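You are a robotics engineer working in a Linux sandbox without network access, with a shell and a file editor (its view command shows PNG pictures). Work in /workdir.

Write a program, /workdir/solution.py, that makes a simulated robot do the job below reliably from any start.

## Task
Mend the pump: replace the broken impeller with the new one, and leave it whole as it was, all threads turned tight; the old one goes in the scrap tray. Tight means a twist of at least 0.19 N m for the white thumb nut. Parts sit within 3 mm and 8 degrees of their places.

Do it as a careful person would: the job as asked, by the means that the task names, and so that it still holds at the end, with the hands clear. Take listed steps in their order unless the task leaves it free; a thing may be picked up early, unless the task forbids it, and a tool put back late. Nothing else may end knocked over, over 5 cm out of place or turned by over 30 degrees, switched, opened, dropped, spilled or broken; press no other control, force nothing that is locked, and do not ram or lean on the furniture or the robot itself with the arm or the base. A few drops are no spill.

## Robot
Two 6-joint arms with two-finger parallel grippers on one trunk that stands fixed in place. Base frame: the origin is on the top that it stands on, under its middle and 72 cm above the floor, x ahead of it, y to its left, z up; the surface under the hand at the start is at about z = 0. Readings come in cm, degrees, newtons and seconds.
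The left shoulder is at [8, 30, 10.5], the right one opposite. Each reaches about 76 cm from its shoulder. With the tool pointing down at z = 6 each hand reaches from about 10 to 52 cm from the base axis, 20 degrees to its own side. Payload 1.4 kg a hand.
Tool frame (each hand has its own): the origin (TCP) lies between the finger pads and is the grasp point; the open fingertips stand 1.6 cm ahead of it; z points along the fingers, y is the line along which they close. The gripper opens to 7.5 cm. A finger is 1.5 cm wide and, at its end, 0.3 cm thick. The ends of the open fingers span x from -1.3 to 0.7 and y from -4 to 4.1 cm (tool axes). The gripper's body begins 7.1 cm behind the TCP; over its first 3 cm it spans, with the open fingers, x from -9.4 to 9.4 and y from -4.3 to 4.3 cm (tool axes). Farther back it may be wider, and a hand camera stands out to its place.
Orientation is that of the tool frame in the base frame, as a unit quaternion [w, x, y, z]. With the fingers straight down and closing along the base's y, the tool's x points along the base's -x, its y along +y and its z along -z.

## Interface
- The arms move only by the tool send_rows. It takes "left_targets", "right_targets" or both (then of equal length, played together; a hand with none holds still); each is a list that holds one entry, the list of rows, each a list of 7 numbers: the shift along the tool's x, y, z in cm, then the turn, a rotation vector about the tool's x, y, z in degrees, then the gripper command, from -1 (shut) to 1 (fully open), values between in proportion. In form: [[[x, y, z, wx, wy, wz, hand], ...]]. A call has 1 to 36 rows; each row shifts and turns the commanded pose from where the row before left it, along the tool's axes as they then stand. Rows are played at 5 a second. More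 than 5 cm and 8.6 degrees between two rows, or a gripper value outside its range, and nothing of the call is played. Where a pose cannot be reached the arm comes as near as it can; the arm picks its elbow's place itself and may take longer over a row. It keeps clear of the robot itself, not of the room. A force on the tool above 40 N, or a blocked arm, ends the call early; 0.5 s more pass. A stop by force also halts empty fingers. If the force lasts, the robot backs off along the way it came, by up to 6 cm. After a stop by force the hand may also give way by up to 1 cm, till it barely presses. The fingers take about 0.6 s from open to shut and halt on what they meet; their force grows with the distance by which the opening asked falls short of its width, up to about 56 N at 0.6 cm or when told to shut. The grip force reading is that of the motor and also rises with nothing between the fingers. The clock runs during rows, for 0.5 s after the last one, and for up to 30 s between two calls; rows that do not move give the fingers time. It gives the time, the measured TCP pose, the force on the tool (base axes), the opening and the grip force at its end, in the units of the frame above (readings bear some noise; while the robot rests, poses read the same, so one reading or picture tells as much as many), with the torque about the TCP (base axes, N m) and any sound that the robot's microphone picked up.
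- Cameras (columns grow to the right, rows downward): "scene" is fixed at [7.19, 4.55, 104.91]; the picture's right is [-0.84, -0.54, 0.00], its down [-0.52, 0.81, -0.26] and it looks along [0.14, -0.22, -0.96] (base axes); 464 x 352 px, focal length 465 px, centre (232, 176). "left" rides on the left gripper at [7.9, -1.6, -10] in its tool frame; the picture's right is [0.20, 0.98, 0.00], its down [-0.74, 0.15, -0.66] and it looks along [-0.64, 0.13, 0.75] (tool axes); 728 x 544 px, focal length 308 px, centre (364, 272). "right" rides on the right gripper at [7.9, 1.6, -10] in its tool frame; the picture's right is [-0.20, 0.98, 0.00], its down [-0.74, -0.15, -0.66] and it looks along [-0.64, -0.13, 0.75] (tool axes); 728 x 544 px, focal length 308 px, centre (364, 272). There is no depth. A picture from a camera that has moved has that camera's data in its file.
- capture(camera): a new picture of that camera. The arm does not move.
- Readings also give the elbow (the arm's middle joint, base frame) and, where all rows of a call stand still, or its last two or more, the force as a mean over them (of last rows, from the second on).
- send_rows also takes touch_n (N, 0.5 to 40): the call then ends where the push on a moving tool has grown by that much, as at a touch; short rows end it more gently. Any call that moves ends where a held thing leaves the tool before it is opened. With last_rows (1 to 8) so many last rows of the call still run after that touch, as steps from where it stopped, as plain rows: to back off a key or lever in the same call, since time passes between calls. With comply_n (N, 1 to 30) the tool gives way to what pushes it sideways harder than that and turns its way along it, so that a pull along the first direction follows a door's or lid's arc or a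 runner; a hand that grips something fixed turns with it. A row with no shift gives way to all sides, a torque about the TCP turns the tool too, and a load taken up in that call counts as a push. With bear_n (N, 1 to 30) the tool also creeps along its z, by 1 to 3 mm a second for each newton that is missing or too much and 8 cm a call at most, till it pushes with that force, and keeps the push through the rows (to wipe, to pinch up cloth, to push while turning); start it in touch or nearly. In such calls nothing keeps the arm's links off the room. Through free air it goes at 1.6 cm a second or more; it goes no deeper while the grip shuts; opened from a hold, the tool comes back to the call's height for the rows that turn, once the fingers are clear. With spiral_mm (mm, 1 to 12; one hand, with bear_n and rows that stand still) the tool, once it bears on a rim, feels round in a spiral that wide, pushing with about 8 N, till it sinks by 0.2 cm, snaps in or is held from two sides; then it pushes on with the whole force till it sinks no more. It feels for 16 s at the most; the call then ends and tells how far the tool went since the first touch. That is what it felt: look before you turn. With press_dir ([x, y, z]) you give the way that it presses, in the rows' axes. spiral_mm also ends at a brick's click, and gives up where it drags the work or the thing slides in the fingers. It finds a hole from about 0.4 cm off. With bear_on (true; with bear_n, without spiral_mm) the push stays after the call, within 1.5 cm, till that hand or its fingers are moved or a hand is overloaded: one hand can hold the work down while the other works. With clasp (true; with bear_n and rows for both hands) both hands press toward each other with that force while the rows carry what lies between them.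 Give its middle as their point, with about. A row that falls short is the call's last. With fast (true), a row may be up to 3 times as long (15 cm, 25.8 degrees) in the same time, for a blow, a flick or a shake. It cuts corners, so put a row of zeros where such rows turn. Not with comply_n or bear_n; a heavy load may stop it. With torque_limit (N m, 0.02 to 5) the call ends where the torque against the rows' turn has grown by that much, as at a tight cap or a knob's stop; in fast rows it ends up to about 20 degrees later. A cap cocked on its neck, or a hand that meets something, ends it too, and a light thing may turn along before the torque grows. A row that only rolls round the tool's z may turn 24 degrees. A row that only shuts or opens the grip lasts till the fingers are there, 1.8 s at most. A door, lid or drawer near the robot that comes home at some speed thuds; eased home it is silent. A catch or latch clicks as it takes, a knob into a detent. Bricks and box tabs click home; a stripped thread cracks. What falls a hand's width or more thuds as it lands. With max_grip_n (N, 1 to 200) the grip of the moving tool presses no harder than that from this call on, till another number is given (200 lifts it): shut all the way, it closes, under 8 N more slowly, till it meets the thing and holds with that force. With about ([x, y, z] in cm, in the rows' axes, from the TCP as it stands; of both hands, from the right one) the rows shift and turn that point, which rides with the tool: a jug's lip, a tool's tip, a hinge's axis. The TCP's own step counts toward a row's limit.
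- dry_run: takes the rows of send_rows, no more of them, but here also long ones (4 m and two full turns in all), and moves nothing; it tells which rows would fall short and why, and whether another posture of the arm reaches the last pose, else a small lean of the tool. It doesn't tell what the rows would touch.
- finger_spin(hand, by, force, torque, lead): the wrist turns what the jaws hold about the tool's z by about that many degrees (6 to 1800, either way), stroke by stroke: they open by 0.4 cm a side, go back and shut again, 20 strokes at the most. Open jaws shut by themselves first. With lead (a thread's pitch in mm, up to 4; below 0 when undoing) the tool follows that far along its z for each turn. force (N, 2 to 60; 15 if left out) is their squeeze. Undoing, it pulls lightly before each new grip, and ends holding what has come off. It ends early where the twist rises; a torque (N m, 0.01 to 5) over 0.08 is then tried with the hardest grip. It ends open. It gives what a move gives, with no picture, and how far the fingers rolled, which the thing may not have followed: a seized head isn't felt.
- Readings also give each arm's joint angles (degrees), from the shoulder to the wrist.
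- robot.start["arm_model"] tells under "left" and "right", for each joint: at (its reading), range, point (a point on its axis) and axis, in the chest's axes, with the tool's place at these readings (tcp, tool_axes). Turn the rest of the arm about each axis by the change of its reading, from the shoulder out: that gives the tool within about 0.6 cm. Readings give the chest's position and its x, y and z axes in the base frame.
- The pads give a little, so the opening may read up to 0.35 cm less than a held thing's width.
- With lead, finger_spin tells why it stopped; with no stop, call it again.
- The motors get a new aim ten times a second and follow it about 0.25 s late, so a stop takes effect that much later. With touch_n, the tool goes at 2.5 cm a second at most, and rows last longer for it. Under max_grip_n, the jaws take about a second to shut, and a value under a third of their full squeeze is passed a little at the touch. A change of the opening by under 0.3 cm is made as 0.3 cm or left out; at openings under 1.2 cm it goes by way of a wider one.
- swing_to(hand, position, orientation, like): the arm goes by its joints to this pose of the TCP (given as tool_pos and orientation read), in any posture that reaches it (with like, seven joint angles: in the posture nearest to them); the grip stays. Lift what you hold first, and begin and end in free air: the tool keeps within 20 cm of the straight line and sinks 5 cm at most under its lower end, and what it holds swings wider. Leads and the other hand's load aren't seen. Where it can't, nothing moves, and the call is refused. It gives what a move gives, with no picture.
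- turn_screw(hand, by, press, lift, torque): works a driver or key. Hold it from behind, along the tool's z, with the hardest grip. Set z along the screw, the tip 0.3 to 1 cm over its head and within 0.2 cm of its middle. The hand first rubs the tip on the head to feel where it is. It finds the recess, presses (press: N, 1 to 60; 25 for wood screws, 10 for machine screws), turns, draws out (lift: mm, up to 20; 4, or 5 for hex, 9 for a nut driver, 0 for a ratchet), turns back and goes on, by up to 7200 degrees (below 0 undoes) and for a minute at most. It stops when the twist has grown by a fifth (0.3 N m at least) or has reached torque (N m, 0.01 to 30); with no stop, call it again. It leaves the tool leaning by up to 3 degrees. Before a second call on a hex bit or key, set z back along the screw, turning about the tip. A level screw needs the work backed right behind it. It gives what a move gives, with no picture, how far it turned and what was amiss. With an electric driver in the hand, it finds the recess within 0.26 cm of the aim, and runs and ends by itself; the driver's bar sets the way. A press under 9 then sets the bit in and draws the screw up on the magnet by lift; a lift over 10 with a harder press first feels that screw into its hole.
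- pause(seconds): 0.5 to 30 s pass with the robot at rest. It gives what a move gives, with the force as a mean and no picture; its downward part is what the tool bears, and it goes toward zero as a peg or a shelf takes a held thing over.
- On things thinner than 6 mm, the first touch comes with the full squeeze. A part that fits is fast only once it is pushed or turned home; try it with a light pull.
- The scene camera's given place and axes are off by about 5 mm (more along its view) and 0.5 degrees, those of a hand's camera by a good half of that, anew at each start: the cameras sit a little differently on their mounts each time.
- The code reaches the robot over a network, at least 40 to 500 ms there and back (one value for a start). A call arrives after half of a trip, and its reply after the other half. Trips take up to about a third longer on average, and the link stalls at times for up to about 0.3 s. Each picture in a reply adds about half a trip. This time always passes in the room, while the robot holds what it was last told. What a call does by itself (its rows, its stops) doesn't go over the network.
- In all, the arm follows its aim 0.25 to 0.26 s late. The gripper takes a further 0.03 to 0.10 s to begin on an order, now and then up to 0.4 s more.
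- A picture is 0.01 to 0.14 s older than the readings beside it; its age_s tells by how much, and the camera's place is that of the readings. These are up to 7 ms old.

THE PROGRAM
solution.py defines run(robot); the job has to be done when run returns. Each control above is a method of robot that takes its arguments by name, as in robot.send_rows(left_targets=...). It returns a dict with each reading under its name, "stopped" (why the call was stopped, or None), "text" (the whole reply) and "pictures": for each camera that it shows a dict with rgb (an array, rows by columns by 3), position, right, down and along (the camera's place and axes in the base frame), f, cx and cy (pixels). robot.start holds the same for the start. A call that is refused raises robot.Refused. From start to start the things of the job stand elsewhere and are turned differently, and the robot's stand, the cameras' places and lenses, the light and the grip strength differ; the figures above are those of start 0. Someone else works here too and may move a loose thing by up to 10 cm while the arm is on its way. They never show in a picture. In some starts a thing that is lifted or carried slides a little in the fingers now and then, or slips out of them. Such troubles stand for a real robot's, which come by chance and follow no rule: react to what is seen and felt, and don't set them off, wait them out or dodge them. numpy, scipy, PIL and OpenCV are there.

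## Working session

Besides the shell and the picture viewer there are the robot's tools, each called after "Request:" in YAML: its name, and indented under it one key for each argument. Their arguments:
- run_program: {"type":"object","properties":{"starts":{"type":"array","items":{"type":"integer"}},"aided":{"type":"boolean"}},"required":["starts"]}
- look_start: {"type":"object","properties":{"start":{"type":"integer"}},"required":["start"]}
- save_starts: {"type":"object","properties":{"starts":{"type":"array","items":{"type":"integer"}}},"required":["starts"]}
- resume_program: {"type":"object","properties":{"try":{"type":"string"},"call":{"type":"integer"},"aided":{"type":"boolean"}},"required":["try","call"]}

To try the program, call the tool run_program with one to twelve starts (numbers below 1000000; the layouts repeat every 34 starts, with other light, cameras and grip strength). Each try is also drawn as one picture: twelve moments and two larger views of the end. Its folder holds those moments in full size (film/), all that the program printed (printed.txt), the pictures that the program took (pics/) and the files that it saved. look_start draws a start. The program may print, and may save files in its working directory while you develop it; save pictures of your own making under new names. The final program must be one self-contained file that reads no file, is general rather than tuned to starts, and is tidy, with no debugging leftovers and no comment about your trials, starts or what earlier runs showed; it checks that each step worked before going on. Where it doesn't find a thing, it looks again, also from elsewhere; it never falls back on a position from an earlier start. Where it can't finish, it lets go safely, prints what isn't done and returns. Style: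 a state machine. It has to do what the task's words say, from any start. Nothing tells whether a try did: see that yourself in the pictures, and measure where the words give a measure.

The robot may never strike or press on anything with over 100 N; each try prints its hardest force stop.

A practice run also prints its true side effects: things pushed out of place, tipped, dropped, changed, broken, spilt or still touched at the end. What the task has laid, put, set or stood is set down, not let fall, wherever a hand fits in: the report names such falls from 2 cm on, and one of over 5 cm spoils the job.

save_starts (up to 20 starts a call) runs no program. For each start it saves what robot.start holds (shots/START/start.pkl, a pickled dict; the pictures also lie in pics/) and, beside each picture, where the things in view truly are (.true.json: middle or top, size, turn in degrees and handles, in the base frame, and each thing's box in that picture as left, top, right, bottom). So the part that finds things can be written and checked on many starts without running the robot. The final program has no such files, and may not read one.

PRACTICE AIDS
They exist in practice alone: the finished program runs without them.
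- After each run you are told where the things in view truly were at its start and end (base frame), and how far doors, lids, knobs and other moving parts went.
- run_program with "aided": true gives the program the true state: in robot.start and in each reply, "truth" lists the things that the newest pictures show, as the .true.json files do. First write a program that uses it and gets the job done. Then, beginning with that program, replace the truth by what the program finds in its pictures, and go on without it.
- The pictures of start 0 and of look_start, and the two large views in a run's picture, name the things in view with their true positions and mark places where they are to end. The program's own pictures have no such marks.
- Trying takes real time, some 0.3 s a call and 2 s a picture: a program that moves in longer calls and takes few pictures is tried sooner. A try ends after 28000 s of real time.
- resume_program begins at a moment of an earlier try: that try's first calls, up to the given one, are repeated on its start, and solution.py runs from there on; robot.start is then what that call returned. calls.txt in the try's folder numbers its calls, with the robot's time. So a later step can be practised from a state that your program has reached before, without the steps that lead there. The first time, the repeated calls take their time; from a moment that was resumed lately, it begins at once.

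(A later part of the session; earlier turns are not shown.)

```bash
cd /workdir && cat src/c_shapes.py src/d_arm.py
```

```text
# ---------------------------------------------------------------- the shapes of the things
# Each part has its origin under its middle. The pump's origin is on the table, under its shaft.

STUDS = [polar(5.4, angle) for angle in (90, 210, 330)]
RIM, COVER_SEAT, NUT_SEAT, CAP_SEAT, IMPELLER_SEAT = 7.82, 7.9, 8.5, 9.5, 6.5

FINGER_EDGES = [  # of the open right hand, as its camera sees them; the left is its mirror image
    ((0.69, -5.59, -4.08), (0.68, -4.44, -1.36), 21), ((0.60, -4.28, -0.19), (0.62, -3.99, 1.29), 6),
    ((0.46, -4.05, 1.70), (0.59, -3.78, 1.44), 3), ((0.41, -3.74, 1.49), (-0.11, -3.73, 1.45), 3),
    ((-0.60, -3.71, 1.30), (-4.04, -3.92, -2.33), 26), ((-4.76, 3.97, -3.11), (-0.72, 3.76, 1.37), 34),
    ((-0.30, 3.82, 1.65), (0.34, 3.83, 1.63), 3), ((0.59, 3.92, 1.42), (0.54, 4.06, 1.65), 3),
    ((0.54, 4.11, 1.21), (0.55, 4.37, -0.27), 6), ((0.57, 4.62, -1.42), (0.56, 6.04, -4.82), 29)]


def finger_outline(mirror):
    shape = Outline()
    for a, b, count in FINGER_EDGES:
        shape.line(np.multiply(a, (1, mirror, 1)), np.multiply(b, (1, mirror, 1)), count)
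    return shape


def finger_points(gap):
    """Points on the fingers at this opening, in the tool's axes."""
    return np.array([(x, side * (gap / 2 + y), z) for z, thick in ((1.6, 0.35), (0.5, 0.6), (-1, 0.9), (-3.5, 1.9))
                     for x in np.linspace(0.95 * z - 2.1, 0.6, 3) for y in (0, thick) for side in (-1, 1)])


def hand_points():
    """Points on the outside of the hand, its camera and its wrist, in the tool's axes."""
    body = [(x, y, -7.1) for x in np.linspace(-9.4, 3, 7) for y in np.linspace(-4.5, 4.5, 5)]
    camera = [(x, y, z) for x, z in ((6, -8), (9.5, -8.4), (11, -10.5), (8, -13)) for y in (-3.7, -1.2, 1.2, 3.7)]
    wrist = [(-9, y, -14) for y in (-4, 0, 4)]
    return np.array(body + camera + wrist, float)


HAND = hand_points()


def nut_outline():
    shape = Outline(1.0).ring((0, 0, 1.5), 1.26, 30).ring((0, 0, 1.5), 0.29, 10)  # top and hole
    shape.ring((0, 0, 0.48), 1.26, 26).pillar(0, 0, 1.27, 0.5, 1.45, 3)  # grip
    return shape.ring((0, 0, 0), 0.65, 16).ring((0, 0, 0), 0.29, 10).pillar(0, 0, 0.65, 0.04, 0.45, 2)  # neck


def cap_outline():
    shape = Outline(0.75).ring((0, 0, 1.5), 0.67, 24).ring((0, 0, 0.02), 0.825, 28).ring((0, 0, 0.02), 0.3, 12)
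    return shape.pillar(0, 0, 0.825, 0.06, 1.25, 7).solid(0, 0, 0.62, 1.2, 1.46)


def impeller_outline(vanes):
    shape = Outline(1.5).ring((0, 0, 0.3), 2.9, 60).solid(0, 0, 0.85, 0, 1.4)  # disc
    shape.ring((0, 0, 3), 0.89, 20).ring((0, 0, 3), 0.42, 10).pillar(0, 0, 0.89, 1.4, 2.9, 6)  # hub
    vane = Outline()
    for y in (-0.13, 0.13):
        vane.line((1.0, y, 1.13), (2.8, y, 1.05), 6)
    for place in turned(vanes):
        shape.join(vane, place)
    return shape


def cover_outline():
    shape = Outline(1.5).ring((0, 0, 4.18), 1.73, 30).ring((0, 0, 4.18), 1.37, 30)  # spout
    third = Outline().ring((0, 0, 0.58), 4.1, 20, (15, 105)).ring((5.4, 0, 0.58), 0.365, 8)  # rim and lug
    for y in (-0.91, 0.91):
        third.line((4.1, y, 0.58), (6.3, y, 0.58), 8)
    third.line((6.3, -0.91, 0.58), (6.3, 0.91, 0.58), 5).solid(4.6, 0, 0.9, 0, 0.5).solid(5.5, 0, 0.9, 0, 0.5)
    for place in turned(map(bearing, STUDS)):
        shape.join(third, place)
    return shape.solid(0, 0, 4.04, 0, 0.55).solid(0, 0, 1.68, 0, 4.12)


def body_outline(uncovered):
    shape = Outline(8.0).box(-8.4, 8.4, -6.67, 6.67, 0.75, 0.5)  # base plate
    third = Outline().solid(5.3, 0, 0.95, 6.6, 7.75)
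    if uncovered:  # the housing's rim, its lugs and their studs
        z = RIM
        shape.ring((0, 0, z), 3.5, 54)
        third.ring((0, 0, z), 4.06, 14, (19, 101)).pillar(5.4, 0, 0.3, 8.0, 8.9, 3)
        for way in (-1, 1):
            third.line((4, 1.15 * way, z), (5.78, 0.87 * way, z), 7)
            third.line((5.78, 0.87 * way, z), (6.27, 0.38 * way, z), 2)
        third.line((6.27, -0.38, z), (6.27, 0.38, z), 2)
    for place in turned(map(bearing, STUDS)):
        shape.join(third, place)
    return shape.solid(0, 0, 3.95, 5, 7.75).solid(4.5, 0, 3.2, 0, 5).solid(0, 0, 0.4, 7, 10.3)


def leaflet_outline():
    """The leaflet stands on its lower edge, along y, and leans away along x."""
    sheet = Outline().line((0, -21, 0), (0, 21, 0), 70).line((29.7, -21, 0), (29.7, 21, 0), 20)
    for y in (-21, 21):
        sheet.line((0, y, 0), (29.7, y, 0), 24)
    sheet.box(1.5, 11.8, -19.7, -6.9, 0, 0.6)  # a dark panel printed on it
    return Outline().join(sheet, pose((0, 0, 0.2), (0, -62, 0)))


# ---------------------------------------------------------------- an arm

class Trouble(Exception):
    """A step did not work."""


class Moved(Trouble):
    """The pump or a tray is not where it was."""


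class Arm:
    """One arm. Its methods take true poses; pictures of level things correct its readings."""

    JOINTS = (0, 1, 3, 4, 5, 6)

    def __init__(self, robot, side):
        self.robot, self.side = robot, side
        self.mirror = 1 if side == "right" else -1
        model = robot.start["arm_model"][side]
        chest = np.array(robot.start["chest position"], float)
        self.home = np.array(model["at"], float)[list(self.JOINTS)]
        self.limits = np.array(model["range"], float)[list(self.JOINTS)]
        self.axes = np.array(model["axis"], float)[list(self.JOINTS)]
        self.pivots = np.array(model["point"], float)[list(self.JOINTS)] + chest
        turn = Rotation.from_matrix(np.array(model["tool_axes"], float).T).as_rotvec()
        self.home_tool = pose(chest + model["tcp"], np.degrees(turn))
        self.base = self.pivots[0, :2]
        self.errors = np.zeros(12)  # each joint's offset, and its sag under the hand's weight
        self.sightings = []
        self.note(robot.start)
        self.command = self.read.copy()
        self.hand = 1.0
        self.given_mount = inv(self.read) @ camera_pose(robot.start["pictures"][side])
        self.mount = None  # the camera's pose on the hand, once it has been measured

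    # ---- readings and kinematics

    def note(self, reply):
        self.reply = reply
        w, x, y, z = reply[self.side + "_orientation"]
        self.read = pose(reply[self.side + "_tool_pos"], np.degrees(Rotation.from_quat([x, y, z, w]).as_rotvec()))
        self.joints = np.array(reply[self.side + "_joint angles"], float)[list(self.JOINTS)]
        self.gap = reply[self.side + "_finger_gap"]
        self.force = np.array(reply[self.side + "_force"], float)
        self.torque = np.array(reply[self.side + "_wrist_torque"], float)
        return reply

    def chain(self, joints):
        """The tool's pose, and the joints' axes and pivots, at these joint angles."""
        T, axes, pivots = np.eye(4), [], []
        for axis, pivot, angle in zip(self.axes, self.pivots, joints - self.home):
            axes.append(T[:3, :3] @ axis)
            pivots.append(apply(T, pivot))
            T = T @ pose(pivot, axis * angle) @ pose(-pivot)
        return T @ self.home_tool, np.array(axes), np.array(pivots)

    def sensitivity(self, joints, point):
        """How a point on the tool shifts and turns for each unit of self.errors."""
        tool, axes, pivots = self.chain(joints)
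        motion = np.vstack([np.radians(np.cross(axes, point - pivots)).T, axes.T])
        load = (np.cross(apply(tool, (-3, 0, -11)) - pivots, (0, 0, -1)) * axes).sum(1) / 30
        return np.hstack([motion, motion * load])

    def correction(self, joints):
        """What takes a read pose to the true one at these joint angles."""
        tcp = self.chain(joints)[0][:3, 3]
        error = self.sensitivity(joints, tcp) @ self.errors
        return pose(tcp + error[:3], error[3:]) @ pose(-tcp)

    @property
    def tool(self):
        return self.correction(self.joints) @ self.read

    def solve(self, target):
        """The joint angles, elbow up, whose reading is the target; None if out of reach."""
        wrist = apply(target, (-4.3, 0, -13))[:2] - self.base
        swing = bearing(wrist) * self.axes[0, 2]
        roll = wrap(bearing(wrist) - bearing(-target[:2, 0]))
        joints = np.array([swing, 2.0 * (norm(wrist) - 27), 90 - 1.5 * (norm(wrist) - 30), 75, 90, roll])
        for _ in range(25):
            tool, axes, pivots = self.chain(joints)
            error = np.concatenate([target[:3, 3] - tool[:3, 3], turn_of(target @ inv(tool))])
            if norm(error) < 0.01:
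                return joints
            motion = np.vstack([np.radians(np.cross(axes, tool[:3, 3] - pivots)).T, axes.T])
            step = np.linalg.solve(motion.T @ motion + 1e-4 * np.eye(6), motion.T @ error)
            joints = joints + step * min(1.0, 20 / np.abs(step).max())
        return None

    def as_read(self, target):
        """The reading at which the tool truly is at the target, and its joint angles."""
        joints = self.solve(target)
        if joints is None:
            return inv(self.correction(self.joints)) @ target, None
        goal = inv(self.correction(joints)) @ target
        return goal, self.solve(goal)

    def margin(self, joints):
        """Degrees to the nearest joint stop."""
        return float(np.minimum(joints - self.limits[:, 0], self.limits[:, 1] - joints).min())

    def body(self, joints):
        """Spheres (x, y, z, radius) that take in the arm and its hand, all but the fingers."""
        tool, _, pivots = self.chain(joints)
        pieces = ((np.linspace(pivots[1], pivots[2], 5), 4.0), (np.linspace(pivots[2], pivots[3], 9), 4.0),
                  (pivots[4:], 6.0), (apply(tool, HAND), 1.5))
        return np.vstack([np.insert(points, 3, radius, axis=1) for points, radius in pieces])

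    def learn(self, view, outline, place, floor, anchored=False):
        """Fit the joints' errors to all sightings of things that stand level on a floor of known height.

        Anchored sightings are all of one thing in one place. Corrects the view, and gives the place anew.
        """
        middle = pose(outline.middle)
        noise = np.array([0.12, 0.12, 0.06 + 0.2 / outline.size, 2.2 / outline.size, 2.2 / outline.size, 0.5])
        weights = np.array([anchored, anchored, 1, 1, 1, anchored]) / noise
        self.sightings.append((view.joints, inv(view.correction) @ place @ middle, floor + middle[2, 3], weights))
        rows = [np.diag(1 / np.array([1.5] * 6 + [0.2, 1.0, 1.5, 1.5, 0.7, 0.3] + [3.0, 3.0, 6.0]))]
        values = [np.zeros(15)]
        for joints, seen, height, weights in self.sightings:
            first = self.sightings[0][1] if weights[0] else seen
            level = upright(*first[:2, 3], height, yaw_of(first))
            slope = np.hstack([self.sensitivity(joints, seen[:3, 3]), -np.eye(6)[:, [0, 1, 5]]])
            rows.append(slope * weights[:, None])
            values.append(np.concatenate([(level - seen)[:3, 3], turn_of(level @ inv(seen))]) * weights)
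        self.errors = np.linalg.lstsq(np.vstack(rows), np.concatenate(values), rcond=None)[0][:12]
        change = self.correction(view.joints) @ inv(view.correction)
        view.camera, view.tool, view.correction = change @ view.camera, change @ view.tool, change @ view.correction
        return change @ place

    # ---- pictures

    def look(self):
        picture = self.robot.capture(camera=self.side)["pictures"][self.side]
        self.read = camera_pose(picture) @ inv(self.given_mount)
        view = View(picture, self.tool @ self.mount, self.tool, self.gap)
        view.joints, view.correction = self.joints, self.correction(self.joints)
        return view

    def prospect(self, tool):
        """What a picture would take in from this tool pose."""
        return View(self.robot.start["pictures"][self.side], tool @ self.mount, tool, 7.5)

    def find_fingers(self):
        """Measure how the camera sits on the hand, from the open fingers' outline."""
        picture = self.robot.capture(camera=self.side)["pictures"][self.side]
        given = self.given_mount
        view = View(picture, given)
        steps = [(*(given[:3, 2] * d), 0, 0, 0) for d in np.arange(-0.9, 1, 0.3)]
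        shape = finger_outline(self.mirror)
        fit = view.find(shape, np.eye(4), (0.5, 0.5, 0.5, 0.01, 0.01, 0.01), 19, steps)
        log("fingers", (round(fit.score, 2), fit.place[:3, 3]))
        if fit.score > 0.7:
            self.mount = shifted(given, -fit.place[:3, 3])

    # ---- motion

    def rows(self, steps, shift, turn):
        """Rows from the present command on. A step is a pose, an opening (float) or a wait (int)."""
        rows, here, hand = [], self.command, self.hand
        for step in steps:
            if isinstance(step, int):
                rows += [[0.0] * 6 + [hand]] * step
            elif isinstance(step, float):
                hand = round(float(np.clip(step / 3.75 - 1, -1, 1)), 2)
                rows.append([0.0] * 6 + [hand])
            else:
                start, whole = here, offset(here, self.as_read(step)[0])
                count = int(np.ceil(max(norm(whole[:3]) / shift, norm(whole[3:]) / turn, 1e-6)))
                for k in range(1, count + 1):
                    row = np.round(offset(here, start @ pose(whole[:3] * k / count, whole[3:] * k / count)), 2)
                    rows.append([*map(float, row), hand])
                    here = here @ pose(row[:3], row[3:])
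        return rows

    def go(self, *steps, shift=3.0, turn=8.0, **options):
        """Play the steps, with straight lines between poses; gives why it stopped, or None."""
        rows = self.rows(steps, shift, turn)
        if turn > 8.5:
            options["fast"] = True
        for first in range(0, len(rows), 36):
            part = rows[first:first + 36]
            reply = self.note(self.robot.send_rows(**{self.side + "_targets": [part]}, **options))
            for row in part:
                self.command = self.command @ pose(row[:3], row[3:6])
            self.hand = part[-1][6]
            stop = reply["stopped"] or next((key for key in reply if "out of reach" in key), None)
            if stop or {"bear_n", "comply_n"} & set(options):
                self.command = self.read.copy()
            if stop:
                return stop
        return None

    @property
    def aim(self):
        """The true pose that the present command stands for."""
        return self.correction(self.joints) @ self.command

    def settle(self, target, within=0.06, lean=0.7, tries=6):
        """Correct the command until the tool rests at the target."""
        for _ in range(tries):
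            error = offset(self.tool, target)
            away = target[:3, 3] - self.tool[:3, 3]
            if norm(away[:2]) < within and abs(away[2]) < 2 * within and norm(error[3:]) < lean:
                break
            aim = self.aim @ pose(0.7 * error[:3], 0.5 * error[3:])
            if norm((aim - self.tool)[:3, 3]) > 2.2 or self.go(aim, 3):
                raise Trouble(f"the {self.side} hand is held up")
```

```bash
cd /workdir && cat src/e_bench.py src/f1_mover.py
```

```text
# ---------------------------------------------------------------- the bench

class Part:
    """A loose part: its looks, how it is gripped and fitted, and where it is."""

    def __init__(self, name, outline, seat, radius, height, width, hold, entry, period, yaws=(0,), tilts=(), warmth=0):
        self.name, self.outline = name, outline
        self.seat = seat      # its pose in the pump
        self.radius, self.height = radius, height
        self.width = width    # of the piece that the fingers grip
        self.hold = hold      # the height of the fingertips over its foot
        self.entry = entry    # how far over its seat it meets its stud or shaft
        self.period = period  # the turn after which it fits again
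        self.yaws = yaws      # the turns at which it looks different
        self.tilts = tilts    # those at which it may come to rest after a fall
        self.warmth = warmth  # of its colour: more (1) or less (-1) than the table's, or no telling (0)
        self.small = radius < 2
        self.leeway = (1, 1, 0.05, 0.3, 0.3, 10) if self.small else (1, 1, 0.3, 1.5, 1.5, 5)  # for fits on a floor
        self.fitted = True
        self.proud = 0.0      # how far it was seen to stand over its seat
        self.undone = 0.0     # how far a nut is turned off its seat
        self.berth = None     # the spot on the table that is kept free for it
        self.place = None     # its pose while it lies on the bench
        self.lost = False     # it is not at that place, and has to be looked for
        self.fallen = False   # it may lie there any way up
        self.gripped = None   # its pose in the tool's axes as it was gripped,
        self.held = None      # and as it was last seen there

    @property
    def spot(self):
        return apply(self.place, self.outline.middle)[:2]

    def lowest(self, place):
        return float(min(apply(place, self.outline.points)[:, 2].min(), place[2, 3]))

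    def attitudes(self, tilt):
        """The poses in which it lies on a floor at this tilt, with its middle over the origin."""
        yaws = range(0, 360, 20) if 0 < tilt < 180 else yaw_of(self.place) + np.array(self.yaws)
        places = [turn @ pose(turn=(0, tilt, 0)) @ pose(-self.outline.middle) for turn in turned(yaws)]
        return [shifted(place, (0, 0, -self.lowest(place))) for place in places]

    def grasp(self, yaw, lift=0.0):
        """The tool pose at which it is gripped where it stands, or this far over that."""
        return self.place @ gripping(0, 0, self.hold + lift, yaw - yaw_of(self.place))


class Tray:
    """A square tray, known by its colour."""

    FLOOR = 0.4

    def __init__(self, name, height, coloured):
        self.name, self.height, self.coloured = name, height, coloured
        self.place = None

    def find(self, view):
        """Look in a picture for a square of the tray's colour with bare table round it; whether it was found."""
        def cells(xs, ys):
            return np.stack(np.meshgrid(np.arange(*xs, 0.5), np.arange(*ys, 0.5), [0.7 * self.height]), -1)[:, :, 0]

        spots = cells((-2, 55), (-64, 64))
        red, blue = view.hues(spots).transpose(2, 0, 1)
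        own = self.coloured(red, blue) & (np.linalg.norm(spots - view.eye, axis=2) < 1.8 * view.eye[2])
        evidence = np.where(own, 1.0, -1.0 * (red - blue > 0.4))
        matches = []
        for turn in turned(range(0, 90, 5)):
            beyond = outside_box(turn, cells((-12, 12.5), (-12, 12.5)), 7, 7)
            match = cv2.filter2D(evidence, -1, np.where(beyond < 0, 1.0, -1.0 * (beyond < 1.5))) / (beyond < 0).sum()
            matches.append((match.max(), shifted(turn, spots.reshape(-1, 3)[match.argmax()] * (1, 1, 0))))
        score, place = max(matches, key=lambda match: match[0])
        share = own[outside_box(place, spots, 7, 7) < 0].mean()
        log(self.name, (round(float(score), 2), round(float(share), 2), place))
        found = score > 0.58 and share > 0.38
        if found:
            self.place = place
        return found

    def holds(self, part):
        """Whether the part lies flat in the tray."""
        return outside_box(self.place, (*part.spot, 0), 4.5, 4.5) < 0 and tilt_of(part.place) < 10


def is_red(red, blue):
    return (red > 0.28) & (red + blue > 0.2)


def is_blue(red, blue):
    return (blue > 0) & (blue - red > 0.13) & (red < -0.08)


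class Bench:
    """What stands on the table, and the room that it leaves for a hand."""

    def __init__(self):
        self.pump = self.leaflet = self.shelf = None
        self.scrap = Tray("scrap tray", 2.5, is_red)
        self.spares = Tray("spares tray", 1.2, is_blue)
        self.nuts = [Part(f"thumb nut {k + 1}", nut_outline(), upright(*stud, NUT_SEAT), radius=1.3, height=1.5,
                          width=2.4, hold=0.3, entry=0.8, period=30, tilts=(38, 90, 180), warmth=-1)
                     for k, stud in enumerate(STUDS)]
        self.cover = Part("cover", cover_outline(), upright(0, 0, COVER_SEAT), radius=6.4, height=4.2,
                          width=3.4, hold=1.3, entry=1.4, period=360, yaws=range(-60, 60, 5))
        self.cap = Part("cap", cap_outline(), upright(0, 0, CAP_SEAT), radius=0.9, height=1.5,
                        width=1.6, hold=0.3, entry=0.8, period=360, tilts=(90, 180), warmth=1)
        self.old, self.new = (Part(name, impeller_outline(vanes), upright(0, 0, IMPELLER_SEAT), radius=2.9, height=3.0,
                                   width=1.65, hold=1.6, entry=3.8, period=60, yaws=yaws)
                              for name, vanes, yaws in (("old impeller", (), (0,)),
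                                                        ("new impeller", range(30, 360, 60), range(-30, 30, 10))))
        self.new.fitted = False
        self.parts = [*self.nuts, self.cover, self.cap, self.old, self.new]

    # ---- looks

    def pump_outline(self):
        shape = body_outline(not self.cover.fitted)
        for part in self.parts:
            if part.fitted:
                shape.join(part.outline, part.seat, edges=part is self.cover or part in self.nuts)
        return shape

    def find_pump(self, view):
        """Look for the pump in a picture of the whole table; whether it was found."""
        fits = view.hunt(self.pump_outline(), grid((12, 44), (-32, 32), 8), 8, turned(range(0, 360, 10)),
                         (1, 1, 0.5, 0.7, 0.7, 4), 12)
        log("scene pump", [(round(fit.score, 2), f6(fit.place)) for fit in fits[:1]])
        found = bool(fits) and fits[0].score > 0.55
        if found:
            self.pump = upright(*fits[0].place[:2, 3], 0, yaw_of(fits[0].place))
        return found

    def find_leaflet(self, view):
        """Look for the leaflet that stands behind the pump; whether it was found."""
        spots = [] if self.pump is None else grid((38, 62), self.pump[1, 3] + np.array([-9, 9]), 6)
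        fits = view.hunt(leaflet_outline(), spots, 6, turned(range(-24, 25, 3)), (1, 1, 0.3, 0.5, 0.5, 3), 8)
        log("scene leaflet", [(round(fit.score, 2), f6(fit.place)) for fit in fits[:1]])
        found = bool(fits) and fits[0].score > 0.5
        if found:
            self.leaflet = upright(*fits[0].place[:2, 3], 0, yaw_of(fits[0].place))
        return found

    def is_part(self, view, part, fit):
        """Whether a fit is a good one of this part, rather than of another or of the table's grain."""
        middle = apply(fit.place, part.outline.middle)
        places = [(p, self.pump @ p.seat if p.fitted else p.place) for p in self.parts if p is not part and not p.lost]
        if any(place is not None and norm(apply(place, p.outline.middle) - middle) < 1.5 for p, place in places):
            return False
        if fit.score < 0.55 or fit.count < 0.3 * len(part.outline.points):
            return False
        table = np.array([s for s in grid((2, 50), (-56, 56), 4) if self.elbow_room(s[:2]) > 0.5])
        table = table[view.shows(table)]
        if not part.warmth or len(table) < 3:
            return True
        inner = middle + [(*polar(0.5 * part.radius, angle), 0) for angle in range(0, 360, 20)]
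        own, wood = (np.median(view.hues(points) @ (1, -1)) for points in (inner, table))
        log("  warmth", (round(float(own), 2), round(float(wood), 2)))
        return part.warmth * (own - wood) > 0.15

    # ---- room

    def place_shelf(self):
        """A shelf overhangs the table to the left of the job's things; work out its near corner from them."""
        marks = ((self.leaflet, (-22.6, 36.5)), (self.spares.place, (0.7, 9.5)), (self.scrap.place, (1.5, 63.5)))
        if self.spares.place is not None or self.scrap.place is not None:
            corners = [place[:2, 3] + step for place, step in marks if place is not None]
            self.shelf = np.array([*np.median(corners, 0), 33.0])

    def shelf_room(self, spheres):
        return float((np.linalg.norm(np.maximum(self.shelf - spheres[:, :3], 0), axis=1) - spheres[:, 3]).min())

    def headroom(self, tool):
        """How far the hand's body stays from the table, the pump, the leaflet, the mast and the arms' feet."""
        points = apply(tool, HAND)
        pump = self.pump[:2, 3]
        towers = [((0, 0), 2.2, 100), ((0, 0), 5, 8), ((6, -30), 7.5, 14), ((6, 30), 7.5, 14),
                  (pump, 2.0, 12.1), (pump, 6.8, 10), (pump, 8.8, 7.5), (pump, 999, 0)]
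        x, y, z = apply(inv(self.leaflet), points).T
        leaflet = np.maximum(0.47 * z - 0.88 * x, np.abs(y) - 21) - 0.5
        return float(min(clear_of(towers, points).min(), leaflet.min()))

    def snags(self, points, ignore, gap):
        """How many of these points come nearer than gap to anything that stands on the table."""
        solids = self.pump_outline().solid(0, -5, 1.3, 6, 8).solids
        towers = [(apply(self.pump, (x, y, 0))[:2], radius, top) for x, y, radius, _, top in solids] + [((0, 0), 5, 8)]
        for part in self.parts:
            if part is not ignore and part.place is not None:
                towers += [(part.spot, part.radius, part.place[2, 3] + 1.3), (part.spot, part.width / 2, part.height)]
        close = clear_of(towers, points) < gap
        close |= (outside_box(self.pump, points, 8.4, 6.67) < gap) & (points[:, 2] < 0.75 + gap)
        for tray in (self.scrap, self.spares):
            close |= (np.abs(outside_box(tray.place, points, 6.8, 6.8)) < 0.5 + gap) & (points[:, 2] < tray.height + gap)
        return int(close.sum())

    def elbow_room(self, spot, ignore=None):
        """How far a spot on the table lies from everything that stands there or is to lie there."""
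        boxes = [(self.leaflet @ pose((10, 0, 0)), 11, 22), (self.pump, 8.5, 7.5), (self.scrap.place, 7, 7),
                 (self.spares.place, 7, 7), (pose((6, -30, 0)), 6, 11), (pose((6, 30, 0)), 6, 11)]
        gaps = [norm(spot) - 6] + [outside_box(place, (*spot, 0), *halves) for place, *halves in boxes]
        for part in self.parts:
            taken = part.berth if part.place is None else part.spot
            if taken is not None and part is not ignore:
                gaps.append(norm(spot - taken) - part.radius)
        return float(min(gaps))

    def floor(self, spot):
        """The height of what a part lies on at this spot."""
        point = (*spot[:2], 0)
        in_pump = apply(inv(self.pump), point)[:2]
        if min(norm(in_pump - stud) for stud in STUDS) < 0.6:
            return NUT_SEAT + 0.6
        if norm(in_pump) < 4:
            return NUT_SEAT if self.cover.fitted else IMPELLER_SEAT + 0.7 * (self.old.fitted or self.new.fitted)
        if any(outside_box(tray.place, point, 6.7, 6.7) < 0 for tray in (self.scrap, self.spares)):
            return Tray.FLOOR
        return 0.75 if outside_box(self.pump, point, 8.4, 6.67) < 0 else 0.0

    def passing_height(self, spot):
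        """The height at which fingertips, or the foot of what they hold, pass over a spot."""
        return float(np.interp(norm(spot - self.pump[:2, 3]), (13, 19), (self.ceiling, 6.0)))

    @property
    def ceiling(self):
        return 13.5 if self.cover.fitted else 13.0


def clear_of(towers, points):
    """How far each point lies from the nearest of these upright cylinders (foot, radius, top)."""
    return np.min([np.maximum(np.linalg.norm(points[:, :2] - foot, axis=1) - radius, points[:, 2] - top)
                   for foot, radius, top in towers], 0)


def apart(spheres, others):
    return float((cdist(spheres[:, :3], others[:, :3]) - spheres[:, 3:] - others[:, 3]).min(initial=99))


def outside_box(place, points, half_x, half_y):
    beyond = np.abs(apply(inv(place), points))[..., :2] - (half_x, half_y)
    return np.linalg.norm(np.maximum(beyond, 0), axis=-1) + np.minimum(beyond.max(-1), 0)


def levelled(place, height):
    """The upright pose with the same turn and the same point at this height."""
    x, y, z = apply(place, (0, 0, height))
    return upright(x, y, z - height, yaw_of(place))


# ---------------------------------------------------------------- getting about

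class Mover:
    """An arm at the bench: it finds its way between the things there, and keeps the pump in sight."""

    ROLLS = (0, 20, -20, 40, -40, 60, -60, 80, -80, 100, -100)

    def __init__(self, arm, bench):
        self.arm, self.bench = arm, bench
        self.load = None
        self.other = None  # the other arm, which is parked while this one works
        self.parked = False
        self.waiting = np.zeros((0, 4))  # the spheres that this arm takes up while the other one works

    @property
    def grip(self):
        """The upright frame between the fingertips."""
        return self.arm.tool @ inv(LEANING)

    @property
    def hang(self):
        """How far the load hangs under the fingertips."""
        return max(self.load.hold, -self.load.lowest(LEANING @ self.load.held)) if self.load else 0.0

    @property
    def downward(self):
        """The way down, in the tool's axes."""
        return [round(float(value), 3) for value in -self.arm.tool[2, :3]]

    def outward(self, spot):
        return bearing(np.asarray(spot)[:2] - self.arm.base)

    # ---- reach

    def room(self, tool, obstacle):
        """How far the arm stays from the shelf, and from an obstacle, at a tool pose; below 0 if it cannot be there."""
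        arm, bench = self.arm, self.bench
        joints = arm.as_read(tool)[1] if bench.headroom(tool) > 1.0 else None
        if joints is None or arm.margin(joints) < 4:
            return -9.0
        body = arm.body(joints)
        return min(bench.shelf_room(body), apart(body, obstacle))

    def is_free(self, tool):
        return self.room(tool, self.other.waiting) > 2.2

    def can_reach(self, spot, heights, yaw, lean=15):
        return all(self.is_free(gripping(*spot[:2], z, yaw, lean)) for z in heights)

    def best_yaw(self, spot, heights, rolls=ROLLS):
        yaws = (self.outward(spot) + roll for roll in rolls)
        return next((yaw for yaw in yaws if self.can_reach(spot, heights, yaw)), None)

    def heights_at(self, spot, part):
        """The least and greatest height of the fingertips as they take or leave a part at this spot."""
        return self.bench.floor(spot) + part.hold, self.bench.passing_height(spot) + part.hold

    def reaches(self, spot, part):
        return self.best_yaw(spot, self.heights_at(spot, part)) is not None

    # ---- moving

    def move(self, *steps, **options):
        """Play the steps, and notice if the load is lost; gives why it stopped, or None."""
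        self.parked = False
        stop = self.arm.go(*steps, **options)
        if self.load and self.arm.gap < self.load.width - 0.7:
            log("dropped", self.arm)
            part, self.load = self.load, None
            part.place = levelled(self.arm.tool @ part.held, 0)
            part.lost = part.fallen = True
            raise Trouble(f"the {part.name} slipped out of the fingers")
        return stop

    def glide(self, *steps, **options):
        """Play steps that should meet nothing."""
        stop = self.move(*steps, **options)
        if stop:
            raise Trouble(f"the {self.arm.side} arm was stopped: {stop}")

    def route(self, target, pull):
        """Tool poses round the arm's foot, over the target; midway they are drawn in by pull."""
        ends = []
        for grip in (self.grip, target @ inv(LEANING)):
            out = self.outward(grip[:3, 3])
            ends.append(np.array([norm(grip[:2, 3] - self.arm.base), out, wrap(yaw_of(grip) - out), grip[2, 3]]))
        change = ends[1] - ends[0]
        length = np.hypot(abs(change[0]) + 2 * pull, np.radians(change[1]) * ends[0][0])
        path = []
        for t in np.linspace(0, 1, int(max(length / 2.5, abs(change[1] + change[2]) / 12)) + 2):
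            radius, out, roll, z = ends[0] + t * change
            spot = self.arm.base + polar(radius - pull * np.sin(np.pi * t), out)
            path.append(gripping(*spot, max(z, self.bench.passing_height(spot) + self.hang), out + roll))
        return path

    def best_route(self, target):
        routes = (self.route(target, pull) for pull in (0, 3, 6, 9))
        return min(routes, key=lambda route: sum(not self.is_free(tool) for tool in route))

    def travel(self, target, rest=4):
        """Go up, across and down again to a tool pose."""
        path = self.best_route(target)
        self.glide(path[0], 1, *path[1:], 1, target, rest, shift=3.0, turn=14)
        if norm((self.arm.tool - target)[:3, 3]) > 2.5:
            raise Trouble(f"the {self.arm.side} arm was held up on its way")

    @property
    def widest(self):
        """The farthest bearing to which the raised arm may swing out."""
        arm, bench = self.arm, self.bench
        for azimuth in range(30, -60, -5):
            ray = [(*(arm.base + polar(r, -azimuth * arm.mirror)), 37, 6) for r in range(0, 40, 2)]
            if bench.shelf is None or bench.shelf_room(np.array(ray)) > 3:
                break
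        return -azimuth * arm.mirror

    def high_pose(self, inward=0, radius=17.0):
        """A pose with the hand high, turned in by this angle from the widest bearing."""
        yaw = np.clip(self.widest + inward * self.arm.mirror, -60, 60)
        return pointing_down(*(self.arm.base + polar(radius, yaw)), 15.0, yaw)

    def folded_pose(self, azimuth):
        """The arm folded, so that it passes under the shelf."""
        return gripping(*(self.arm.base + polar(25.5, azimuth)), 11.2, azimuth, 56)

    @property
    def folded(self):
        return self.arm.tool[2, 2] > -0.6

    @property
    def rest_azimuth(self):
        """How far the folded arm swings out: not far under the shelf, where other things stand."""
        aside = self.bench.shelf[1] + 7 - self.arm.base[1] if self.arm.side == "left" else 99
        return -self.arm.mirror * float(np.degrees(np.arcsin(np.clip(aside / 25, 0, 0.5))))

    def curve(self, start, end):
        """Tool poses from one to another, round the arm's foot; the arm swings early and stretches late."""
        first, last = (upright(*self.arm.base, 0, self.outward(tool[:3, 3])) for tool in (start, end))
        near = inv(first) @ start
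        change, swing = offset(near, inv(last) @ end), yaw_of(last) - yaw_of(first)
        return [first @ upright(0, 0, 0, t * swing) @ near @ pose(t * t * change[:3], t * t * change[3:])
                for t in np.linspace(0, 1, int(abs(swing) / 7 + norm(change[:3]) / 4) + 2)[1:]]

    def swing_folded(self, azimuth):
        folded = self.folded_pose(self.outward(self.arm.tool[:3, 3]))
        self.glide(folded, *self.curve(folded, self.folded_pose(azimuth)), 2)

    def unfold(self):
        if self.folded:
            self.swing_folded(self.widest)
            self.glide(self.high_pose(), 2)

    def stand_by(self, inward=0, radius=17.0):
        """Take the hand to a high pose."""
        self.unfold()
        here, tool = self.arm.tool, self.high_pose(inward, radius)
        if self.arm.sightings:
            self.travel(tool)
        else:
            self.glide(shifted(here, (0, 0, max(14.5 - here[2, 3], 0))), 1, tool, 4)

    def park(self):
        """Fold the arm, and swing it out of the other one's way."""
        if not self.parked:
            if not self.folded:
                self.stand_by()
            self.swing_folded(self.rest_azimuth)
            self.parked = True

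    # ---- looking

    def check_camera(self):
        for inward, radius in ((0, 24), (15, 27), (30, 24), (45, 27)):
            if self.arm.mount is None:
                self.arm.go(7.5)
                self.stand_by(inward, radius)
                self.arm.find_fingers()
        if self.arm.mount is None:
            raise Trouble(f"the {self.arm.side} camera does not make out its fingers")

    def loaded(self, shape, view):
        """The pump's outline with the load in front of it."""
        if self.load:
            shape.join(self.load.outline, inv(self.bench.pump) @ view.tool @ self.load.held, edges=False)
        return shape

    def calibrate(self):
        """Learn the arm's errors, and the pump's place, from three views of the pump."""
        arm, bench = self.arm, self.bench
        arm.sightings = []
        for rolls in ((0, 20, -20, 40, -40), (-70, -50, -30), (70, 50, 30)):
            yaw = self.best_yaw(bench.pump[:2, 3], [14], rolls)
            if yaw is None:
                continue
            self.travel(gripping(*bench.pump[:2, 3], 14, yaw), 6)
            view = arm.look()
            shape = self.loaded(bench.pump_outline(), view)
            fit = view.locate(shape, bench.pump, 0.75)
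            log("first", view, fit)
            if fit.score > 0.6:
                bench.pump = levelled(arm.learn(view, shape, fit.place, 0, anchored=True), 9)
        if not arm.sightings:
            raise Moved(f"the {arm.side} camera does not find the pump")

    def see_pump(self, view=None, learn=False):
        """Update the pump's pose from a picture."""
        view, bench = view or self.arm.look(), self.bench
        shape = self.loaded(bench.pump_outline(), view)
        fit = view.locate(shape, bench.pump, 0.62)
        log("pump", view, fit)
        if fit.score < 0.52:
            raise Moved("the pump is not where it was")
        place = self.arm.learn(view, shape, fit.place, 0) if learn and fit.score > 0.7 else fit.place
        bench.pump = levelled(place, 9)

    def see_load(self, view):
        """Update how the load sits in the fingers; whether that is still much as it was gripped."""
        part = self.load
        prior = view.tool @ part.gripped
        slides = [(0, 0, z, *(view.tool[:3, 1] * angle)) for z in np.arange(part.hold - part.height, 0.5, 0.3)
                  for angle in range(-30, 31, 5)]
        firm = view.find(part.outline, prior, (0.2, 0.2, 0.06, 0.3, 0.3, 1), 10)
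        loose = view.find(part.outline, prior, (1, 1, 1, 8, 8, 8), 70, slides, 12)
        change = offset(prior, loose.place)
        slid = loose.support > firm.support + 0.08 and (norm(change[:3]) > 0.5 or norm(change[3:5]) > 4)
        fit = loose if slid else firm
        log("load", view, fit)
        log("slid" if slid else "  firm", (round(firm.support, 2), round(loose.support, 2), change))
        if fit.score > 0.4:
            part.held = inv(view.tool) @ fit.place
        return fit.score > 0.4 and not slid

    def check_load(self):
        """Take a picture in which the load has to sit as it was gripped."""
        view = self.arm.look()
        if not self.see_load(view):
            raise Trouble(f"the {self.load.name} has slid in the fingers")
        return view
```

```bash
cd /workdir && cat src/f2_handler.py
```

```text
# ---------------------------------------------------------------- loose parts

class Handler(Mover):
    """It also finds, picks up and sets down the parts that lie on the bench."""

    # ---- finding

    def make_out(self, view, part, spots, spacing):
        """The best fit of a part near any of the spots, whichever way it lies; None if there is none."""
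        fits = [fit for tilt in (0, *part.tilts)
                for fit in view.hunt(part.outline, spots, spacing, part.attitudes(tilt), part.leeway, 12, 3)]
        if not part.small and fits and fits[0].score < 0.7:
            propped = spread_over((0.3, 0.9, 1.5), range(-20, 21, 10), (-10, 0, 10))
            fits += [view.find(part.outline, fit.place, (3, 3, 1.5, 20, 20, 10), 40, propped, 8) for fit in fits[:7:3]]
        fits.sort(key=lambda fit: -fit.support)
        log("  made out", [(round(f.support, 2), round(tilt_of(f.place)), f.place[:2, 3].round(1)) for f in fits[:6]])
        return next((fit for fit in fits if self.bench.is_part(view, part, fit)), None)

    def see_part(self, part):
        """Update the pose of a part that lies under the hand from a picture."""
        arm, bench = self.arm, self.bench
        view, floor = arm.look(), bench.floor(part.spot)
        if part.small:
            fit = view.find(part.outline, part.place, part.leeway, 50)
        else:
            fit = view.locate(part.outline, part.place, 0.68, part.yaws if part.period < 360 else (0,))
        if not bench.is_part(view, part, fit) or (part.fallen and part.small):
            fit = self.make_out(view, part, [np.array([*part.spot, floor])], 6)
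        log(part.name, view, fit)
        if fit is None:
            part.lost = part.fallen = True
            raise Trouble(f"the {part.name} is not where it was")
        part.place = fit.place
        if not part.small and tilt_of(fit.place) < (5 if arm.sightings else 9) and bench.floor(part.spot) < 1:
            part.place = levelled(arm.learn(view, part.outline, fit.place, bench.floor(part.spot)), 1.5)

    def outlooks(self, centre, spots):
        """Tool poses to search round a centre from, each with how well it shows each of the spots."""
        arm, bench = self.arm, self.bench
        solids, in_pump = bench.pump_outline().solids, inv(bench.pump)
        for radius, swing, roll, lean in product(range(16, 41, 6), range(-60, 61, 20), range(-100, 101, 50), (0, 15)):
            out = self.outward(centre) + swing
            tool = gripping(*(arm.base + polar(radius, out)), 14, out + roll, lean)
            if abs(out) < 100 and self.is_free(tool):
                view = arm.prospect(tool)
                hidden = behind_cylinders(apply(in_pump, spots + (0, 0, 0.5)), apply(in_pump, view.eye), solids)
                whole = np.all([view.shows(spots + (*polar(2, angle), 0.5)) for angle in range(0, 360, 90)], 0)
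                yield tool, (whole & ~hidden) * np.interp(np.linalg.norm(spots - view.eye, axis=1), (25, 38), (1, 0))

    def search(self, part):
        """Look for a lost part from one place after another, the likeliest first; whether it was found."""
        arm, bench, centre = self.arm, self.bench, part.spot
        spots = [spot for spot in grid((0, 52), (-62, 62), 4) if apply(inv(bench.leaflet), spot)[0] < 0]
        spots += [apply(bench.pump, (*spot, 0)) for spot in (*STUDS, (0, 0))]
        spots = np.array([(*spot[:2], bench.floor(spot)) for spot in spots])
        odds = 1 / (1 + (np.linalg.norm(spots[:, :2] - centre, axis=1) / 8) ** 3)
        outlooks = list(self.outlooks(centre, spots))
        arm.go(7.5)
        for _ in range(min(7, len(outlooks))):
            tool, seen = max(outlooks, key=lambda outlook: odds @ outlook[1])
            self.travel(tool)
            view = arm.look()
            fit = self.make_out(view, part, spots[seen > 0], 4)
            log("search", view, fit)
            if fit:
                part.place, part.lost = fit.place, False
                return True
            odds *= 1 - 0.9 * seen
        return False

    # ---- picking up

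    def snags(self, tool, part):
        """How many points of the open hand would come close to other things than the part."""
        fingers, hand = apply(tool, finger_points(part.width + 2.6)), apply(tool, HAND)
        return self.bench.snags(fingers, part, 0.2) + self.bench.snags(hand, part, 1.5)

    def pick_yaw(self, part, for_pump):
        """The yaw to grip a lying part at, such that the hand can also bring it to its seat."""
        spot, seat = part.spot, self.bench.pump @ part.seat
        low, high = self.heights_at(spot, part)
        for_pump = for_pump and tilt_of(part.place) < 30
        options = []
        for roll in range(-100, 101, 10):
            yaw = self.outward(spot) + roll
            there = wrap(yaw + yaw_of(seat) - yaw_of(part.place) - self.outward(seat[:3, 3]), part.period)
            cost = roll ** 2 + for_pump * there ** 2 + 1e4 * self.snags(gripping(*spot, low, yaw), part)
            options.append((cost, yaw, self.outward(seat[:3, 3]) + there))
        at_seat = (seat[2, 3] + part.hold, self.bench.ceiling + part.hold)
        for _, yaw, there in sorted(options):
            if self.can_reach(spot, (low, high), yaw) and (not for_pump or self.can_reach(seat[:2, 3], at_seat, there)):
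                return yaw
        raise Trouble(f"the {part.name} is out of reach")

    def approach(self, part, for_pump):
        """Bring the open fingers over a part, and see how it lies; gives the hand's yaw."""
        self.arm.go(part.width + 2.6)
        for _ in range(4):
            spot, tilt, yaw = part.spot, tilt_of(part.place), self.pick_yaw(part, for_pump)
            hover = part.height + (1.8 if self.arm.sightings else 4)
            self.travel(gripping(*spot, self.bench.floor(spot) + hover, yaw))
            self.see_part(part)
            if norm(part.spot - spot) < 2.5 and abs(tilt_of(part.place) - tilt) < 20:
                return yaw
        raise Trouble(f"the {part.name} does not stay in its place")

    def shut_on(self, part, place):
        """Shut the fingers on a part that lies at this pose."""
        arm = self.arm
        arm.go(0.0, 2)
        log("shut", arm)
        if abs(arm.gap - part.width) > 0.35:
            raise Trouble(f"the fingers did not get the {part.name}")
        part.held = inv(arm.tool) @ place
        part.held[1, 3] -= apply(part.held, (0, 0, part.hold + 0.6))[1]
        part.place, part.fitted, part.fallen, part.gripped, self.load = None, False, False, part.held, part

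    def pick_up(self, part, for_pump=True):
        """Take a part up from where it lies, upright."""
        for _ in range(5):
            yaw = self.approach(part, for_pump)
            if tilt_of(part.place) < 30:
                break
            self.turn_over(part)
        else:
            raise Trouble(f"the {part.name} does not stand up")
        self.glide(part.grasp(yaw, part.height + 1.2 - part.hold), 1, part.grasp(yaw, 0.6), 3, shift=1)
        self.see_part(part)
        if tilt_of(part.place) > 30:
            raise Trouble(f"the {part.name} has fallen over")
        self.arm.settle(part.grasp(yaw), 0.12, 1.0)
        self.shut_on(part, part.place)
        self.glide(shifted(self.arm.aim, (0, 0, 1.5)), 1, shift=0.75)

    def leans(self, spot, yaw, part):
        """The leans at which the hand can take or leave a small part at this spot and yaw."""
        low, high = self.heights_at(spot, part)
        if not self.can_reach(spot, (low + 3, high), yaw):
            return []
        return [lean for lean in range(-38, 43, 5) if self.can_reach(spot, (low, low + 3), yaw, lean)
                and not self.snags(gripping(*spot, low + 0.2, yaw, lean), part)]

    def turn_over(self, part):
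        """Take up a small part that has fallen over, tip it as far upright as the wrist allows, and set it down."""
        arm, berth = self.arm, self.free_spot(part)
        if tilt_of(part.place) < 150:
            yaws = bearing(part.place[:2, 2]) + np.array([0, 180])
        else:
            yaws = self.outward(part.spot) + np.array(self.ROLLS)
        takes = [(yaw, lean) for yaw in yaws for lean in self.leans(part.spot, yaw, part)]
        facing = max((self.outward(berth) + roll for roll in (70, -70, 90, -90, 50, -50, 0)),
                     key=lambda yaw: len(self.leans(berth, yaw, part)))
        options = [(tilt_of(leaning(last) @ inv(gripping(0, 0, 0, yaw, lean)) @ part.place) + 0.05 * abs(lean - 15),
                    yaw, lean, last) for (yaw, lean), last in product(takes, self.leans(berth, facing, part))]
        if not options:
            raise Trouble(f"the fingers do not get at the {part.name}")
        _, yaw, lean, last = min(options)
        log("turn over", (min(options), berth, facing))
        floor = self.bench.floor(part.spot)
        self.travel(gripping(*part.spot, floor + 3.5, yaw))
        self.see_part(part)
        x, y, z = apply(part.place, part.outline.middle)
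        z = max(z - 0.6, floor + 0.3)
        self.glide(gripping(x, y, floor + 3.2, yaw, lean), 1, gripping(x, y, z + 0.3, yaw, lean), 2, shift=1)
        arm.settle(gripping(x, y, z, yaw, lean), 0.12, 1.0)
        self.shut_on(part, part.place)
        self.glide(shifted(arm.aim, (0, 0, 2.5)), 1, shift=1)
        self.travel(gripping(*berth, 3.5, facing), 1)
        self.glide(gripping(*berth, 3.2, facing, last), 1, gripping(*berth, 2.0, facing, last), 2, shift=1)
        self.let_down(0.0)
        part.fallen, part.period = True, 30
        arm.go(part.width + 2.6)

    # ---- setting down

    def free_spot(self, part, other=None):
        """Keep a clear spot on the table for a part, that this arm and the other one, if any, can reach."""
        bench, workers = self.bench, [self, other] if other else [self]
        pump = bench.pump[:2, 3]

        def suits(spot):
            return (norm(spot - pump) > 13 and bench.elbow_room(spot, part) > part.radius + 0.5
                    and all(worker.reaches(spot, part) for worker in workers))

        def merit(spot):
            room = min(bench.elbow_room(spot, part) - max(part.radius, 2.5), 3.0)
            return room - 0.05 * norm(spot - pump) - 0.04 * max(abs(norm(spot - w.arm.base) - 31) for w in workers)

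        if part.berth is None or not suits(part.berth):
            spots = [spot[:2] for spot in grid((12, 47), (-46, 46), 1.5)]
            spots = [s for s in spots if norm(s - pump) > 14 and all(20 < norm(s - w.arm.base) < 48 for w in workers)]
            part.berth = next(filter(suits, sorted(spots, key=merit, reverse=True)), None)
        if part.berth is None:
            raise Trouble(f"there is no room to lay down the {part.name}")
        return part.berth

    def hold_over(self, spot):
        """Carry the load over a spot; gives a picture from there."""
        part = self.load
        yaw = self.best_yaw(spot, self.heights_at(spot, part))
        if yaw is None:
            raise Trouble(f"the place for the {part.name} is out of reach")
        self.travel(gripping(*spot, self.bench.floor(spot) + part.height + self.hang - part.hold + 1.0, yaw), 3)
        view = self.arm.look()
        self.see_load(view)
        return view

    def let_down(self, floor):
        """Lower the load till it touches the floor, let go and lift the hand."""
        part, arm = self.load, self.arm
        for _ in range(3):
            foot = part.lowest(arm.tool @ part.held) - floor
            stop = self.move(shifted(arm.aim, (0, 0, -max(foot, 0) - 0.8)), 2, shift=0.15, touch_n=6)
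            log("touch", arm)
            if stop and part.lowest(arm.tool @ part.held) < floor + 0.7:
                break
        part.place, self.load = levelled(arm.tool @ part.held, part.outline.middle[2]), None
        part.place[2, 3] = np.clip(part.place[2, 3], floor - 0.25, floor + 0.25)
        arm.go(part.width + 1.6, 1, shifted(arm.aim, (0, 0, part.height - part.hold + 1.2)), 4, shift=1.5)

    def set_down(self, spot):
        """Stand the load, which is held over this spot, on it, and see that it is there."""
        part, arm, floor = self.load, self.arm, self.bench.floor(spot)
        facing = yaw_of(arm.tool @ part.held)
        tools = (upright(*spot, floor, facing + roll) @ inv(part.held) for roll in self.ROLLS)
        level = next(filter(self.is_free, tools), None)
        if level is None:
            part.fallen = True
        else:
            self.glide(shifted(level, (0, 0, 1.2)), 1, shift=1)
        self.let_down(floor)
        self.see_part(part)

    def lay_down(self, other=None):
        """Set the load down on the table, where this arm and the other one, if any, can reach it."""
        spot = self.free_spot(self.load, other)
        self.hold_over(spot)
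        self.set_down(spot)
```

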